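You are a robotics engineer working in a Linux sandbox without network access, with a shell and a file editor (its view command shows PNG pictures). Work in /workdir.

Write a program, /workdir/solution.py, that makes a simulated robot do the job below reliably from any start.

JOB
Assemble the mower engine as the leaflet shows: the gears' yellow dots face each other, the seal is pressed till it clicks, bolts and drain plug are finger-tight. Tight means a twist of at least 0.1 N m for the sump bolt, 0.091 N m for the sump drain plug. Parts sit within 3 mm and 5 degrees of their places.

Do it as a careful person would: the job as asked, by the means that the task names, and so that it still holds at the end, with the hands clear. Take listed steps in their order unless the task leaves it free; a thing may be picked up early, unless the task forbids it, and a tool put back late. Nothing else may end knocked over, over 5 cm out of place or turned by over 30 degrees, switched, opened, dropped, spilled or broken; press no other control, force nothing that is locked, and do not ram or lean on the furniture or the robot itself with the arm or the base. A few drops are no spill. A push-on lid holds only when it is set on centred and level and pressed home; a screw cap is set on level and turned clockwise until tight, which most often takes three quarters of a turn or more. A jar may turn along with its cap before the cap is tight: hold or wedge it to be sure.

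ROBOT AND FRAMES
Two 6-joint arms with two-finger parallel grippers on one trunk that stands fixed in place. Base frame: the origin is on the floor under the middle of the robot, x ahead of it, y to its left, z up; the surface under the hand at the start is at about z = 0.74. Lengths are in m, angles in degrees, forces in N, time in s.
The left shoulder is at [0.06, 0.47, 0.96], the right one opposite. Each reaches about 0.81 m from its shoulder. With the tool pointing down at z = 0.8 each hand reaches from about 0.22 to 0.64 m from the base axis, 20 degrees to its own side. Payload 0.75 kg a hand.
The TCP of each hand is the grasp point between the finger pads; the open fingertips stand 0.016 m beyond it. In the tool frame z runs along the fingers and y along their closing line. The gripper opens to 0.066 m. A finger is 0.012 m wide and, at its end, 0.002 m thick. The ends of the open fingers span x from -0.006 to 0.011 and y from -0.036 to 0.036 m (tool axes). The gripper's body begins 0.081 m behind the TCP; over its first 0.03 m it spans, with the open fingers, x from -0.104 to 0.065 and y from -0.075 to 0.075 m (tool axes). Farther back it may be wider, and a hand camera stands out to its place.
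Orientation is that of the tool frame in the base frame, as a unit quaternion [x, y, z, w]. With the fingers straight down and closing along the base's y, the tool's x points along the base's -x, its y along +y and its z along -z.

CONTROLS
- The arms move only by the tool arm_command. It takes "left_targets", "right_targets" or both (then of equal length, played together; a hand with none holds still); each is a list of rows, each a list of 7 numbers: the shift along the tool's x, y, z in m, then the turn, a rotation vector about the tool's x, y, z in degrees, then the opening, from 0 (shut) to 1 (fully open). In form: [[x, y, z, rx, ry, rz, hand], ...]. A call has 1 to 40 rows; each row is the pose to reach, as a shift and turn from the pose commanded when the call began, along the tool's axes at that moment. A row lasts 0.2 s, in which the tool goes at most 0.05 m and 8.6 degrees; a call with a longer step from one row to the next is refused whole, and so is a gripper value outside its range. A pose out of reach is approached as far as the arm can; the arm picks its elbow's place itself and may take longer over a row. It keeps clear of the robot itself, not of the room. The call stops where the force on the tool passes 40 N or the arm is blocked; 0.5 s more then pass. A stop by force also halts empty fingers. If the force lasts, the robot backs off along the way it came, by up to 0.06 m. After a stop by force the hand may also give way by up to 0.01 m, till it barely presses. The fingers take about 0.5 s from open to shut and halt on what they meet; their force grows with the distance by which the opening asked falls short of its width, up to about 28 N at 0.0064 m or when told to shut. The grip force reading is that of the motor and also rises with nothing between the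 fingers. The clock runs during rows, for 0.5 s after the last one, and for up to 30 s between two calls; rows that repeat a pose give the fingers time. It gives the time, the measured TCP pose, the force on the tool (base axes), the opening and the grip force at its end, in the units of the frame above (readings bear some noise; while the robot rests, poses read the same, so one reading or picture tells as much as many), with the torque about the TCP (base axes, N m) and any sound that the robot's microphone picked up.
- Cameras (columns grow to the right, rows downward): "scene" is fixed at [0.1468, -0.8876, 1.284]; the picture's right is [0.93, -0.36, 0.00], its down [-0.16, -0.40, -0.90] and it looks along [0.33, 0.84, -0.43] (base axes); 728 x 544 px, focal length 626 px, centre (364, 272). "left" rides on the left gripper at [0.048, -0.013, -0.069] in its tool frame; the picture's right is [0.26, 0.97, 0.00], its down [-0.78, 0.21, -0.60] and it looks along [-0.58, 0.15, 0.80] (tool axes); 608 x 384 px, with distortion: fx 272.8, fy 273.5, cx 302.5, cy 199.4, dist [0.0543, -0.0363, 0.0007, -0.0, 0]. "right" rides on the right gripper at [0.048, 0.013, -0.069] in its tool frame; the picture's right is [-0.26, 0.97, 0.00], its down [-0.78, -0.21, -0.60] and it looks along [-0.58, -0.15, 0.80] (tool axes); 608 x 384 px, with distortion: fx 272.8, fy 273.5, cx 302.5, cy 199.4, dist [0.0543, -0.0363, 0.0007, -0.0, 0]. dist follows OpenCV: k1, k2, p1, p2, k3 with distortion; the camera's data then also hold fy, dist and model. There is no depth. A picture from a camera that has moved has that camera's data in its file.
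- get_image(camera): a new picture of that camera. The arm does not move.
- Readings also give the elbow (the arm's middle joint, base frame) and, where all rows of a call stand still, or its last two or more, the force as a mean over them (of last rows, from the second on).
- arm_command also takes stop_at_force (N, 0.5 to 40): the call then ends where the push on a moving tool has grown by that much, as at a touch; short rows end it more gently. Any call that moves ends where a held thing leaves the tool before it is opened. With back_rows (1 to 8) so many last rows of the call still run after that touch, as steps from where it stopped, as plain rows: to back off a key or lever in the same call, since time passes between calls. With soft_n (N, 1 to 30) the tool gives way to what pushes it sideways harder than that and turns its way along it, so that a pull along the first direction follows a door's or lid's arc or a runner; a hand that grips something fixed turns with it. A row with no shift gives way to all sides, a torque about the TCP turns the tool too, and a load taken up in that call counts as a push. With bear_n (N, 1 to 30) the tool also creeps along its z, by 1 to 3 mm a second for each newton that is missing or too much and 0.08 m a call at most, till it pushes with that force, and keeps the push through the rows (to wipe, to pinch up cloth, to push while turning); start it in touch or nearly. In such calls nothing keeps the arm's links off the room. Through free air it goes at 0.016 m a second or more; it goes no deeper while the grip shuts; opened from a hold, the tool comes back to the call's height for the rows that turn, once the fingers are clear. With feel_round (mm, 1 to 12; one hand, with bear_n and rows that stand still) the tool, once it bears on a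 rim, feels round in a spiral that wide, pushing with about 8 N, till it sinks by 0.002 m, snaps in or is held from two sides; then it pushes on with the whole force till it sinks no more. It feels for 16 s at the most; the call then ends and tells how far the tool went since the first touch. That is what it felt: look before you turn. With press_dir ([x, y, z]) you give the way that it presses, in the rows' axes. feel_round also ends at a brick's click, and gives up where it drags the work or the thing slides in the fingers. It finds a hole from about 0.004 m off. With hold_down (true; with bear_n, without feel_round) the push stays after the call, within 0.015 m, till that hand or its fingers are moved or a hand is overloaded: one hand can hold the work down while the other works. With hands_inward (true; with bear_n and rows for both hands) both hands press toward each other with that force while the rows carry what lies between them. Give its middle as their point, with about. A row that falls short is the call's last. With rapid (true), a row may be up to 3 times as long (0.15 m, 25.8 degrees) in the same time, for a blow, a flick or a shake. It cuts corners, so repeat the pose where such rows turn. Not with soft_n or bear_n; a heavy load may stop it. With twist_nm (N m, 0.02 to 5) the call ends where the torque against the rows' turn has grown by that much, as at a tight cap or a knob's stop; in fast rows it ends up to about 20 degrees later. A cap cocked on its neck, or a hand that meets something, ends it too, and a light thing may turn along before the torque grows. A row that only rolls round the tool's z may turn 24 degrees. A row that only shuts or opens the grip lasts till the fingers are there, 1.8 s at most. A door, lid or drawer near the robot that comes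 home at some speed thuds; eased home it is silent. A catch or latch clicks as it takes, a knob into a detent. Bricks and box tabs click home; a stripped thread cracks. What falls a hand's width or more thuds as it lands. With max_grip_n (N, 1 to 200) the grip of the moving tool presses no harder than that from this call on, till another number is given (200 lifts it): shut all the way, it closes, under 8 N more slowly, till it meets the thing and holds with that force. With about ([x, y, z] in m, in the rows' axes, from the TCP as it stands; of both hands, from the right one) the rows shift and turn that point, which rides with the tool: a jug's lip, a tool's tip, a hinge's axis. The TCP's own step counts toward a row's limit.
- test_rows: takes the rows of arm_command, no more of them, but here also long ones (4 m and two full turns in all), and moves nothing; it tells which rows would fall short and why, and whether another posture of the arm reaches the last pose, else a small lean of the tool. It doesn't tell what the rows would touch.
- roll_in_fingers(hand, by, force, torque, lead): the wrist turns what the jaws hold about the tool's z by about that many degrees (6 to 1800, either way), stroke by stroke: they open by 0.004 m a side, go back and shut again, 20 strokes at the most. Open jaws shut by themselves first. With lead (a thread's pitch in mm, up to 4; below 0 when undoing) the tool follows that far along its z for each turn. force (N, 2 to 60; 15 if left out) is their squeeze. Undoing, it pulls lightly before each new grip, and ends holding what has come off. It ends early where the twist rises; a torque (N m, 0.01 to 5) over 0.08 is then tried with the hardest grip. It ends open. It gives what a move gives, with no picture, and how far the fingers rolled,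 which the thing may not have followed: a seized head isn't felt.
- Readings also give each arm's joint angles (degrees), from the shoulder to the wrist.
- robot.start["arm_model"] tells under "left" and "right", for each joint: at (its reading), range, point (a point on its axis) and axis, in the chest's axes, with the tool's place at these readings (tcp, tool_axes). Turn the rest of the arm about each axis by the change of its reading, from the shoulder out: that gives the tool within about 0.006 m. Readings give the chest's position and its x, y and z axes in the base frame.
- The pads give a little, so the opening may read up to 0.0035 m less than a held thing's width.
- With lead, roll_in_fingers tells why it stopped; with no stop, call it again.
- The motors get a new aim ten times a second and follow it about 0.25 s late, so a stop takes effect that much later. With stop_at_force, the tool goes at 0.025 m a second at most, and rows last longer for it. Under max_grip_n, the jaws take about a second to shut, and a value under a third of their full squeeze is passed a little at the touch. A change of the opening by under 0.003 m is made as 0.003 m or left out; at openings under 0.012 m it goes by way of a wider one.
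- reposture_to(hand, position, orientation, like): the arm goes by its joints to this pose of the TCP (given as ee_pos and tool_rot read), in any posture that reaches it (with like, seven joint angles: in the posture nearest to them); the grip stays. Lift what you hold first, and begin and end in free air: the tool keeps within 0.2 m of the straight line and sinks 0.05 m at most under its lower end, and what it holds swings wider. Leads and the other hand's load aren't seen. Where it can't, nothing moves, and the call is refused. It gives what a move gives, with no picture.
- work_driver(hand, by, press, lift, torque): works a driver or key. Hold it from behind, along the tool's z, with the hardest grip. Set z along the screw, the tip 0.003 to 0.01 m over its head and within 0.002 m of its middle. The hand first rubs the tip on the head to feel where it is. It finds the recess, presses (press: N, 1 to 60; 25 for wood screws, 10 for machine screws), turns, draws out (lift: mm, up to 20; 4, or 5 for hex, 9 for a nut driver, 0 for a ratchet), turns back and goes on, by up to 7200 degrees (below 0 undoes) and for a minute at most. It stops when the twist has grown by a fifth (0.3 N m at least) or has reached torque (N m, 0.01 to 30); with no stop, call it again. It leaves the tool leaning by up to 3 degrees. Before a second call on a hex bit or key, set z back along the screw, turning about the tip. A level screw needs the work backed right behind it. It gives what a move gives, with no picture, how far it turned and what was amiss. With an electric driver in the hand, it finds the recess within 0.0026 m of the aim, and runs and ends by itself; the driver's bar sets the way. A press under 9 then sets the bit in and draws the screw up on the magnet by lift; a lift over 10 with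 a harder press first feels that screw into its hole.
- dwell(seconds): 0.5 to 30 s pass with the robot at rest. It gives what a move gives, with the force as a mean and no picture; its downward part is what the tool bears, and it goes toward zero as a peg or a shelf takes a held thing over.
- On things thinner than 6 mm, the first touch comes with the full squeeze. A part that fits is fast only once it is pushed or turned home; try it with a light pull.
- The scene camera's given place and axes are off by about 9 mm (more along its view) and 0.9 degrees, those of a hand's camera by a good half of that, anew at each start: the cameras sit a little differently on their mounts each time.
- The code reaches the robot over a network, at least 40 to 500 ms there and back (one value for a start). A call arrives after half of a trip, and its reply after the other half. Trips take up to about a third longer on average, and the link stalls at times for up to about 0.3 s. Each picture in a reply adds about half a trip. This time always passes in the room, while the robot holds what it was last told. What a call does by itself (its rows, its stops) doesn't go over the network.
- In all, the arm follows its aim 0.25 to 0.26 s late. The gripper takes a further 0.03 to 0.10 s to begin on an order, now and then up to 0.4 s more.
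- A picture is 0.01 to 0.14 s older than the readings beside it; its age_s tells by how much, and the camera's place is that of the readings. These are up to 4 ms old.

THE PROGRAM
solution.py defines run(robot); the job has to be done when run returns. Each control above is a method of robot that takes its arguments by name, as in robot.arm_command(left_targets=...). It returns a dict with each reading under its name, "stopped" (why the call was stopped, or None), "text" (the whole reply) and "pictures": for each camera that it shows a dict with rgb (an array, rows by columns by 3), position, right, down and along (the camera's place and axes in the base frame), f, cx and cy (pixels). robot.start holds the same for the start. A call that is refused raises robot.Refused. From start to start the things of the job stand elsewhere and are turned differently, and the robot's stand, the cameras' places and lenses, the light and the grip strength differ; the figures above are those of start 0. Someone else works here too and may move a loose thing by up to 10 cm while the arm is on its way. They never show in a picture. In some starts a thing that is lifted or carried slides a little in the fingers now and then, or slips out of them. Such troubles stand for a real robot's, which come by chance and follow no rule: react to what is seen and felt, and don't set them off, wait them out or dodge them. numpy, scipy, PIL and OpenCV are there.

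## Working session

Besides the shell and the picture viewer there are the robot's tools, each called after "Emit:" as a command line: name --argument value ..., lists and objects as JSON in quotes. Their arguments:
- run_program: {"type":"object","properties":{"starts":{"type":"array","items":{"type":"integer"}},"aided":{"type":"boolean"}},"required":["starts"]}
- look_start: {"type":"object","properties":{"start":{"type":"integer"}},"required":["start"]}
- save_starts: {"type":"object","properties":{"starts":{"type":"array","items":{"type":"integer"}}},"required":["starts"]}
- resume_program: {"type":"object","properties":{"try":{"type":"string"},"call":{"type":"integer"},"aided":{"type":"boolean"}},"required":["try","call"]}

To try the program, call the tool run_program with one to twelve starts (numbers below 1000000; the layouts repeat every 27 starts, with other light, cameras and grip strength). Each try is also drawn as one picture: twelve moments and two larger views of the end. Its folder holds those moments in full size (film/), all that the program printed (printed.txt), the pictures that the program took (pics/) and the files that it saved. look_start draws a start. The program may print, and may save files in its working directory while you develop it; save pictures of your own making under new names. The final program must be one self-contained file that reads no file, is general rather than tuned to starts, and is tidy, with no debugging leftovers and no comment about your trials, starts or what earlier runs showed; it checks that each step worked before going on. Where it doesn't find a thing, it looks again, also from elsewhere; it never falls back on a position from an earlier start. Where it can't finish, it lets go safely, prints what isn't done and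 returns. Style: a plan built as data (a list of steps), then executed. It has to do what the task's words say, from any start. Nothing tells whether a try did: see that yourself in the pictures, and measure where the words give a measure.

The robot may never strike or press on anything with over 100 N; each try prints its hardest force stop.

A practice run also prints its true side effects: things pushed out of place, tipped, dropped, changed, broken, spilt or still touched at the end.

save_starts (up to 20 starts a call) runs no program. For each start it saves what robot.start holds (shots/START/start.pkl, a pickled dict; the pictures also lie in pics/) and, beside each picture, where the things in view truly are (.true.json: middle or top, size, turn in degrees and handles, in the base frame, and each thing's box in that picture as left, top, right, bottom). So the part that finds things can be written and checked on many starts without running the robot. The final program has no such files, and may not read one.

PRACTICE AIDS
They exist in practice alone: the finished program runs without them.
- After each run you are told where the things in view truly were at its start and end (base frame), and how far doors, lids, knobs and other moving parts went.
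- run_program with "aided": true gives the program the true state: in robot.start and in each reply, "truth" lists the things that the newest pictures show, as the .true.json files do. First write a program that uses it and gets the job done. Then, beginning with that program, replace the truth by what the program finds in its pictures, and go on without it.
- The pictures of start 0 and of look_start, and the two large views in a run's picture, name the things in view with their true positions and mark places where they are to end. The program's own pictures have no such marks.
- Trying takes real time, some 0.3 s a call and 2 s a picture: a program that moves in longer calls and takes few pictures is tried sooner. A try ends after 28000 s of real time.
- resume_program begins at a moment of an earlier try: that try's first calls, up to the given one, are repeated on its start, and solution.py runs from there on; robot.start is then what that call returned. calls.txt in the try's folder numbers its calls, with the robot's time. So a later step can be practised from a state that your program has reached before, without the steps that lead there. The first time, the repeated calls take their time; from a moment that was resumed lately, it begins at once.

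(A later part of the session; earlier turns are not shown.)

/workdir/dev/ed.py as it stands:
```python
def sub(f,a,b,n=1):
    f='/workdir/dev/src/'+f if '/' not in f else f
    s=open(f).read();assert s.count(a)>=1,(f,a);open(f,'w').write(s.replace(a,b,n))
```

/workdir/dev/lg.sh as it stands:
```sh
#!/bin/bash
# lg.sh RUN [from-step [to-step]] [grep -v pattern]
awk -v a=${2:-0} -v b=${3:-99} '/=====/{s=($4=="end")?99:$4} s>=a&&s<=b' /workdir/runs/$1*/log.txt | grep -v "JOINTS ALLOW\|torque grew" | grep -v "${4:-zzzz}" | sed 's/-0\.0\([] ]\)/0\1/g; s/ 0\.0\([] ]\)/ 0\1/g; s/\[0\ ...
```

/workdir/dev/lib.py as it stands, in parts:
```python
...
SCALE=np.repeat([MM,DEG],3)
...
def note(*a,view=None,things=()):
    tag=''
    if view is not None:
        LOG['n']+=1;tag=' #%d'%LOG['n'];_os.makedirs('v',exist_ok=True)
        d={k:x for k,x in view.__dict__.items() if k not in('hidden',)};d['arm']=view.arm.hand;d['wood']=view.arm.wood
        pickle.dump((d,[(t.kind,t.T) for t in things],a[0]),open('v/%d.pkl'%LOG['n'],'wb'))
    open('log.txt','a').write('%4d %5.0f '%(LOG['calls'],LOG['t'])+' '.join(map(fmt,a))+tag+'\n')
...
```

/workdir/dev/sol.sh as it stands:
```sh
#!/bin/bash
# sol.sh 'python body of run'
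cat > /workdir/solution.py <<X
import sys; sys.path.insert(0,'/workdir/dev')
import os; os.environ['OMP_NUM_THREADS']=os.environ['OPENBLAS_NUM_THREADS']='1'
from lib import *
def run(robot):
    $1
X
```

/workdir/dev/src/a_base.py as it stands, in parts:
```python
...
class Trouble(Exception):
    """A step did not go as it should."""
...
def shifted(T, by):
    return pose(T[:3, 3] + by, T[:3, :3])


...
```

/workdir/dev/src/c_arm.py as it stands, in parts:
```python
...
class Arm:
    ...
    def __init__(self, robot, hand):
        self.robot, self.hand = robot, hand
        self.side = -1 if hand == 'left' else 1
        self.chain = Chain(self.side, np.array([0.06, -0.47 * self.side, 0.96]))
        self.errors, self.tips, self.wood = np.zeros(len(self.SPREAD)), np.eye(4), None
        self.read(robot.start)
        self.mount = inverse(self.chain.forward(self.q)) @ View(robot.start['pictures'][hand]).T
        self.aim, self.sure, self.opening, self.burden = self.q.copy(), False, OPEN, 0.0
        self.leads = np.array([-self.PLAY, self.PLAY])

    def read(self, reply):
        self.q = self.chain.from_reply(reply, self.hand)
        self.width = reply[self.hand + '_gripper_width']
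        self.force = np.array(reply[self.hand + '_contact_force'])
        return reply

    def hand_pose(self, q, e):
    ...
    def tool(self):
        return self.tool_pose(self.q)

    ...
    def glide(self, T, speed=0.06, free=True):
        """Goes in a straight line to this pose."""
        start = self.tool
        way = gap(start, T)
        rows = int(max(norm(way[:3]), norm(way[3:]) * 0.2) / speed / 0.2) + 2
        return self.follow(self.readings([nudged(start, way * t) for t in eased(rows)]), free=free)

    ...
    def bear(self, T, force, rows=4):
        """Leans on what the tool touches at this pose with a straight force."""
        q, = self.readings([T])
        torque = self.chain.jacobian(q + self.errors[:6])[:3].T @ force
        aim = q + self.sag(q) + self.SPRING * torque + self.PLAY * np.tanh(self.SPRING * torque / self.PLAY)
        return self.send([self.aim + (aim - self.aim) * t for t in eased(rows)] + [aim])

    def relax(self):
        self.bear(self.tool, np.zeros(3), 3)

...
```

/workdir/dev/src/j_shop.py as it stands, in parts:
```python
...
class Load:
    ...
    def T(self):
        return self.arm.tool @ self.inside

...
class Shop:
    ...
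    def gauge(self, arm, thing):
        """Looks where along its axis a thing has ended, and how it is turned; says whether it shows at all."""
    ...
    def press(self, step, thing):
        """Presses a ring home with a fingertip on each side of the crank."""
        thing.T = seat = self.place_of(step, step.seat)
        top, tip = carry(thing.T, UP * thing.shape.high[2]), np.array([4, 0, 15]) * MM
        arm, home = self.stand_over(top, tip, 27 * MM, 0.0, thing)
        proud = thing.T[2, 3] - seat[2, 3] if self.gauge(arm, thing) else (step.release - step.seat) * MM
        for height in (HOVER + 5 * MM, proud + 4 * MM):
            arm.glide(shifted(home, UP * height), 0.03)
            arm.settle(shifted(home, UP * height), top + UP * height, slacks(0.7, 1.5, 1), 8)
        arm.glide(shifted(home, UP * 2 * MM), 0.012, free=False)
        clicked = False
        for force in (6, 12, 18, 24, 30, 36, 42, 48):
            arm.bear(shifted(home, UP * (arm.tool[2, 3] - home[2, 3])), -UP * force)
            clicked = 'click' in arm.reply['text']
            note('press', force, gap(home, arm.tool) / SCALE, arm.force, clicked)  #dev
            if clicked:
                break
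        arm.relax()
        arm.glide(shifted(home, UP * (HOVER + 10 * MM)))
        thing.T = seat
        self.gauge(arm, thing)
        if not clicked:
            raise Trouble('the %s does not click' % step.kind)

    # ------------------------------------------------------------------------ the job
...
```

```bash
cd /workdir/dev; ./lg.sh 038 14 15 'STOPPED' | head -60; grep STOPPED ../runs/038_start4/log.txt | head -3 | cut -c1-400
```

```text
798 ===== 14 plug
798 pick plug right 0.83 H(11.2,0,0) 0.00
800 recognise plug [-0.1 0 0 0 0.0 -1.4] 1.35 #1
808 at grip [-0.1 -0.2 -0.7 0.2 0.2 0] 1.02
809 recognise plug [0.3 -0.1 -0.1 0 0.0 0.8] 1.22 #2
810 shut 14.80 32.80 [-0.7 0 1.0 0 0.1 6.0]
812 measure plug [1.0 -0.1 -0.5 0 0.7 -0.3] 1.14 14.80 #3
814 measure plug [0.1 0 -0.2 0 0.2 0.2] 1.25 14.80 #4
817 over mouth [-0.4 -0.2 0.1 0.1 -0.2 -0.2] 0.63 #5
818 sunk -1.84 [0.4 0.3 0 0.3 0 -0.5] [-0.4 -1.0 -2.9]
820 pulled 0.24 [1.8 4.3 -13.7]
821 seated -0.16 [0.6 0.3 0 0 -0.4 -0.1] [1.8 4.3 -13.7] #6
825 gauge plug [-0.2 -0.4 7.3 -0.1 -0.1 0.2] 1.34 #7
825 stand right 0.04 0.00
828 gauge plug [0.1 0 8.9 0 0 26.6] 1.29 #8
833 stroke 0 119.52 16.90 [-0.2 -0.3 -0.1] [-4.0 -4.7 1.9]
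847 stroke 6 118.97 16.90 [0.4 0 0.1] [0.8 1.9 -0.6]
863 stroke 12 119.23 16.90 [0.7 0.1 -0.1] [-0.9 -0.3 0]
873 stroke 16 74.31 15.10 [2.4 0.9 1.2] [0 1.1 4.5]
878 stroke 17 13.70 15.10 [0.4 1.9 -0.2] [-0.7 -3.2 2.1]
882 gauge plug [0 -0.3 0.4 -0.1 0.1 40.8] 1.29 #9
882 ===== 15 seal
882 pick seal right 0.01 H(2.5,0,0) 0.00
884 recognise seal [-0.5 -0.2 0.2 0 0.0 0] 1.03 #10
889 at grip [0.3 0 0.2 -0.2 -0.3 0] 0.55
890 recognise seal [-0.3 -0.2 0.3 0 0.0 0] 0.98 #11
891 shut 34.10 0.70 [-0.3 0 -0.4 0 -0.3 -0.1]
893 measure seal [-0.5 -0.2 0.9 -0.2 -0.2 0] 0.90 34.10 #12
895 measure seal [-0.5 -0.1 0.6 -0.1 -1.0 0] 0.84 34.10 #13
901 over mouth [-0.2 0.2 0.2 0.1 0.2 -0.1] 0.72 #14
902 sunk -2.09 [0.2 -0.3 0 0.1 0.3 -0.2] [0.7 1.3 0.8]
903 sunk -3.38 [0.2 -0.3 0 0.1 0.2 -0.2] [-0.5 -1.1 2.2]
905 seated -1.31 [0.6 0.1 0 0 0.3 -0.2] [0.6 0.3 1.7] #15
909 gauge seal [-0.1 0.6 2.2 0 0 0] 0.94 #16
909 stand right 2.09 0.00
911 gauge seal [0.6 -0.1 1.9 0 0 0] 0.89 #17
929 press 6 [-1.0 -0.6 2.1 -0.2 0.2 0] [-0.9 -0.5 4.6] False
930 HEARD snap
930 press 12 [-1.3 -0.4 0.5 -0.3 0.2 0.1] [-1.8 -0.8 17.5] False
931 press 18 [-0.8 -0.4 0.3 -0.2 0.3 0] [-0.6 -1.3 28.0] False
932 press 24 [-0.8 -0.5 0.2 -0.3 0.3 0] [-4.5 -4.9 29.6] False
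933 press 30 [-0.7 -0.6 0.1 -0.3 0.3 0.1] [-5.0 -5.5 36.2] False
934 press 36 [-1.3 -0.2 0.8 -0.2 0.3 0.2] [-0.4 -0.5 2.6] False
935 press 42 [-1.2 -0.3 0.8 -0.2 0.4 0.1] [0.9 0.1 2.7] False
936 press 48 [-1.1 -0.2 0.9 -0.3 0.4 0] [0.7 -0.2 4.3] False
939 gauge seal [-0.5 -0.2 1.7 0 -0.1 0] 0.95 #18
939 TROUBLE the seal does not click
939 stand right 2.09 0.00
942 gauge seal [-0.2 0.1 1.2 0 -0.1 0] 0.95 #19
954 press 6 [-1.6 0.5 0.8 -0.1 0.1 0.3] [-0.5 -1.0 7.4] False
955 press 12 [-1.5 0.4 0.6 -0.2 0.2 0.3] [-2.4 -2.7 16.4] False
956 press 18 [-1.2 0.3 0.5 -0.1 0.1 0.2] [0 1.1 28.0] False
957 press 24 [-1.2 0.3 0.3 -0.1 0.2 0.2] [-0.1 0.1 32.7] False
958 press 30 [-1.1 0.4 0.2 -0.1 0.1 0.2] [-3.0 -3.5 36.6] False
959 press 36 [-1.6 0.5 0.8 0 0.2 0.2] [0.2 -0.3 4.0] False
960 press 42 [-1.6 0.6 0.6 -0.1 0.3 0.2] [-0.3 -0.4 4.8] False
961 press 48 [-1.6 0.7 0.7 -0.1 0.3 0.1] [-0.3 0.1 3.6] False
964 gauge seal [-0.3 -0.1 1.7 0 0 0] 1.00 #20
964 TROUBLE the seal does not click
964 stand right 2.09 0.00
 818  1271 STOPPED stopped in row 3 (right hand): the force on the tool passed its limit at 40 N (the readings are from after the stop); the commanded pose is now the measured one
 934  1465 STOPPED stopped in row 3 (right hand): the force on the tool passed its limit at 44 N (the readings are from after the stop); the commanded pose is now the measured one
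 935  1467 STOPPED stopped in row 5 (right hand): the force on the tool passed its limit at 44 N (the readings are from after the stop); the commanded pose is now the measured one
```

```bash
cd /workdir/dev; grep -i "heard" ../runs/038_start4/texts.txt | head -3; python - <<'E'
from ed import sub
sub('c_arm.py','''        self.errors, self.tips, self.wood = np.zeros(len(self.SPREAD)), np.eye(4), None
''','''        self.errors, self.tips, self.wood, self.heard = np.zeros(len(self.SPREAD)), np.eye(4), None, ''
''')
sub('c_arm.py','''        self.force = np.array(reply[self.hand + '_contact_force'])
''','''        self.force = np.array(reply[self.hand + '_contact_force'])
        self.heard += str(reply.get('heard') or '')
''')
sub('j_shop.py','''        arm.glide(shifted(home, UP * 2 * MM), 0.012, free=False)
        clicked = False
        for force in (6, 12, 18, 24, 30, 36, 42, 48):
            arm.bear(shifted(home, UP * (arm.tool[2, 3] - home[2, 3])), -UP * force)
            clicked = 'click' in arm.reply['text']
            note('press', force, gap(home, arm.tool) / SCALE, arm.force, clicked)  #dev
            if clicked:
                break
        arm.relax()
        arm.glide(shifted(home, UP * (HOVER + 10 * MM)))
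        thing.T = seat
        self.gauge(arm, thing)
        if not clicked:
            raise Trouble('the %s does not click' % step.kind)
''','''        arm.heard = ''
        arm.glide(shifted(home, UP * 2 * MM), 0.012, free=False)
        for force in range(6, 40, 5):
            clicked = 'click' in arm.heard or 'snap' in arm.heard
            arm.bear(shifted(home, UP * (arm.tool[2, 3] - home[2, 3])), -UP * force)
            note('press', force, gap(home, arm.tool) / SCALE, arm.force, clicked)  #dev
            if clicked:
                break
        arm.relax()
        arm.glide(shifted(home, UP * (HOVER + 10 * MM)))
        thing.T = seat
        if not clicked and not (self.gauge(arm, thing) and thing.T[2, 3] < seat[2, 3] + 1.5 * MM):
            raise Trouble('the %s does not click' % step.kind)
''')
E
grep "=====" ../runs/038_start4/log.txt; ./sol.sh "drive(robot,'038_start4/s15',range(15,17))"
```

```text
heard: snap
 798     0 ===== 14 plug
 882  1405 ===== 15 seal
```

Emit:
resume_program --try "038_start4" --call 882 --aided true

```text
start 4: the program ran to its end; ended at 1493 s after 70 calls; force stops 1, the hardest at 40 N; side effects: en gasket broken; picture: runs/039_start4/film.png
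truly, at the start (base frame, m): timing gear middle [0.26, -0.108, 0.747], turned 165.0 degrees; camshaft middle [0.522, -0.57, 0.778], turned 16.0 degrees; governor gear middle [0.314, -0.467, 0.749], turned 124.0 degrees; governor sleeve middle [0.291, -0.554, 0.749], turned 112.0 degrees; thrust washer middle [0.389, -0.548, 0.741], turned 93.0 degrees; ball bearing middle [0.345, -0.343, 0.746], turned -87.0 degrees; dowel pin middle [0.264, -0.176, 0.75], turned 145.0 degrees; dowel pin middle [0.262, -0.252, 0.75], turned 12.0 degrees; sump gasket middle [0.339, 0.195, 0.755], turned -99.0 degrees; sump cover middle [0.558, 0.199, 0.76], turned -98.0 degrees; drive pulley middle [0.38, -0.256, 0.751], turned 173.0 degrees; oil seal middle [0.302, -0.233, 0.744], turned 6.0 degrees; sump drain plug middle [0.54, -0.153, 0.75], turned -6.0 degrees; sump bolt middle [0.46, 0.04, 0.746], turned 87.0 degrees; sump bolt middle [0.415, -0.332, 0.746], turned 117.0 degrees; sump bolt middle [0.594, -0.446, 0.747], turned -59.0 degrees
truly, at the end (base frame, m): sump gasket middle [0.397, -0.085, 0.813], turned -90.0 degrees; sump cover middle [0.397, -0.085, 0.834], turned -90.0 degrees; drive pulley middle [0.395, -0.065, 0.871], turned 172.0 degrees; oil seal middle [0.395, -0.065, 0.853], turned 4.0 degrees; sump drain plug middle [0.349, -0.085, 0.846], turned 73.0 degrees; sump bolt middle [0.339, -0.145, 0.825], turned 44.0 degrees; sump bolt middle [0.349, -0.028, 0.825], turned 155.0 degrees; sump bolt middle [0.457, -0.157, 0.825], turned 160.0 degrees; sump bolt middle [0.447, -0.037, 0.825], turned 103.0 degrees; washer rest middle [0.385, -0.485, 0.746], turned -90.0 degrees; bolt rack middle [0.477, -0.375, 0.756], turned -90.0 degrees; gasket rest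 middle [0.339, 0.19, 0.747], turned -99.0 degrees
```

```bash
cd /workdir/dev; ./lg.sh 039 15 99 | head -40; ls ../runs/039_start4/film; ls ../runs/006_start0/pics; cat ../start0/pics/000_scene.json | head -c 1500
```

```text
882 ===== 15 seal
882 pick seal right 0.01 H(2.5,0,0) 0.00
884 recognise seal [-0.7 -0.2 0.2 0 0.0 0] 1.03 #1
888 at grip [0.1 0.1 -0.4 0 -0.2 -0.3] 0.58
889 recognise seal [0 0 0.2 0 0.0 0] 0.99 #2
890 shut 34.30 0.80 [-0.8 0 0.4 0 -0.4 -0.1]
892 measure seal [0 -0.2 0.9 -0.4 -0.4 0] 0.94 34.30 #3
894 measure seal [-0.3 -0.1 0.4 -0.2 -0.8 0] 0.86 34.30 #4
900 over mouth [0.1 0.1 -0.8 0.2 0.3 0] 0.72 #5
901 sunk -2.38 [-0.6 -0.7 0 0 0.4 0] [0.7 0.6 1.9]
902 sunk -2.22 [-0.5 -0.4 0 0.1 0.4 0] [-0.4 1.0 1.5]
904 seated -1.40 [-0.6 -1.0 0 0.1 0.4 -0.2] [0.5 0.8 0.9] #6
908 gauge seal [-0.4 0 2.6 -0.1 -0.1 0] 0.97 #7
908 stand right 2.09 0.00
910 gauge seal [-0.2 -0.1 2.3 0.1 -0.1 0] 0.96 #8
918 press 6 [-1.0 -0.2 2.0 -0.1 0.1 0.2] [-2.9 -3.1 6.6] False
919 HEARD snap
919 press 11 [-1.2 -0.1 0.7 -0.1 0.2 0.3] [-1.3 -1.4 14.3] False
920 press 16 [-1.0 -0.1 0.6 -0.1 0.2 0.2] [-3.6 -3.9 20.6] True
922 ===== 16 pulley
922 pick pulley right 0.01 H(4,0,0) 0.00
924 recognise pulley [-0.3 0 0.3 0 0.0 0] 1.05 #9
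930 at grip [0.1 0 -1.0 0.4 0 -0.2] 1.43
931 recognise pulley [-0.4 -0.2 0.1 0 0.0 0] 0.98 #10
932 shut 50.40 32.80 [0.6 0 1.3 0 0 0]
934 measure pulley [-0.1 -0.1 -0.1 0 -0.1 0] 0.96 50.40 #11
936 measure pulley [0 0 0 0 0 0] 0.99 50.20 #12
943 over mouth [0.1 -0.4 0.2 -0.1 -0.4 -0.2] 1.14 #13
944 sunk -5.01 [0.3 -0.2 0 0.2 -0.2 -0.2] [-1.3 -2.1 -0.7]
945 sunk -4.93 [-0.1 -0.6 0 0.2 -0.1 0.2] [0.5 1.2 -0.3]
947 seated -0.40 [-0.1 -0.9 0 0.1 0 -0.2] [1.6 0.7 6.2] #14
951 gauge pulley [-0.5 -0.1 0.3 0.1 -0.3 0] 1.07 #15
951 ===== end
00_1247s.png
01_1247s.png
02_1313s.png
03_1313s.png
04_1313s.png
05_1383s.png
06_1383s.png
07_1459s.png
08_1459s.png
09_1459s.png
10_1493s.png
11_1493s.png
000_left.json
000_left.png
000_right.json
000_right.png
000_scene.json
000_scene.png
002_left.json
002_left.png
004_left.json
004_left.png
007_left.json
007_left.png
009_left.json
009_left.png
011_left.json
011_left.png
013_left.json
013_left.png
017_left.json
017_left.png
019_left.json
019_left.png
021_left.json
021_left.png
024_left.json
024_left.png
029_right.json
029_right.png
031_right.json
031_right.png
033_right.json
033_right.png
035_right.json
035_right.png
038_right.json
038_right.png
{"position": [0.1468, -0.8876, 1.284], "right": [0.9312, -0.3644, 0.0], "down": [-0.1584, -0.4048, -0.9006], "along": [0.3282, 0.8387, -0.4346], "f": 626.2, "cx": 364.0, "cy": 272.0, "age_s": 0.029}
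```

View /workdir/runs/039_start4/film.png

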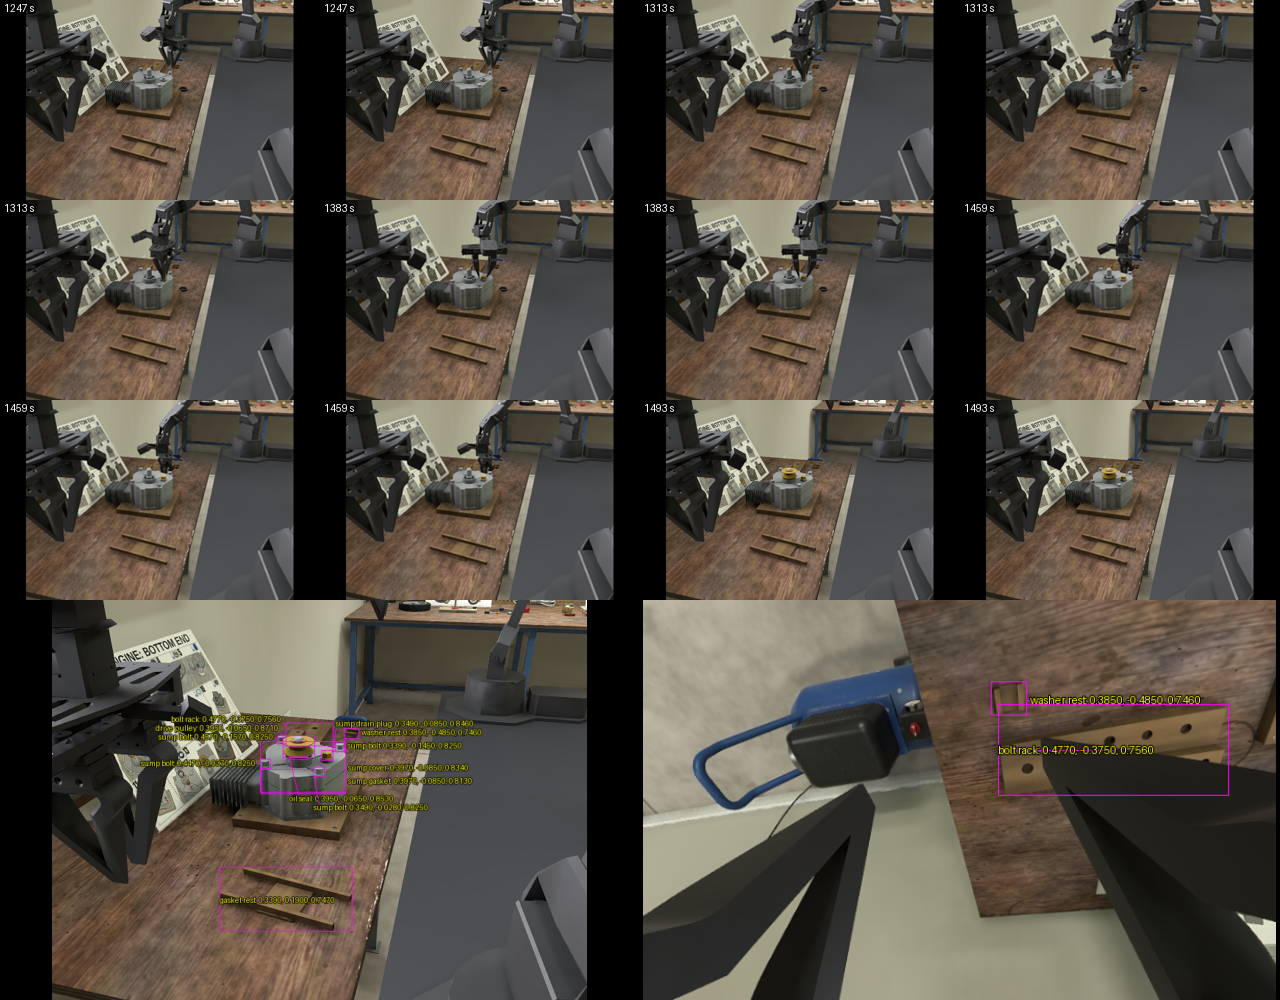

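```bash
cd /workdir; python - <<'E'
import cv2,glob,numpy as np
fs=sorted(glob.glob('runs/006_start0/pics/0*_*.png'))[3:]
ims=[]
for f in fs:
    im=cv2.resize(cv2.imread(f)[::-1,::-1],(304,192));cv2.putText(im,f[-13:-4],(3,14),0,.5,(0,255,255));ims.append(im)
ims+= [np.zeros_like(ims[0])]*(-len(ims)%4)
cv2.imwrite('v/a.png',np.vstack([np.hstack(ims[i:i+4]) for i in range(0,len(ims),4)]))
E
```

```text
(no output)
```

View /workdir/v/a.png

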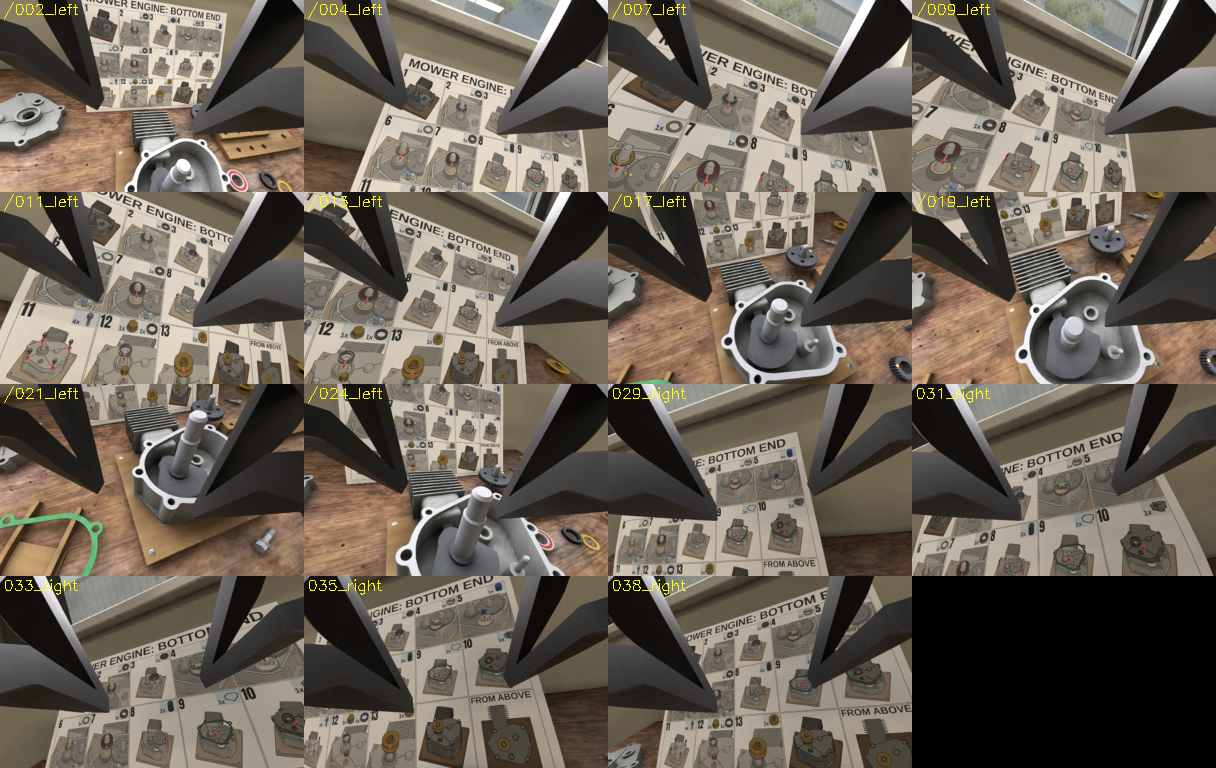

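```bash
cd /workdir; python - <<'E'
import cv2,numpy as np
a=cv2.imread('runs/006_start0/pics/011_left.png')[::-1,::-1][200:384,0:600]
b=cv2.imread('runs/006_start0/pics/035_right.png')[::-1,::-1][200:384,0:600]
cv2.imwrite('v/a.png',cv2.resize(np.vstack([a,b]),None,fx=2.3,fy=2.3,interpolation=cv2.INTER_CUBIC))
E
```

```text
(no output)
```

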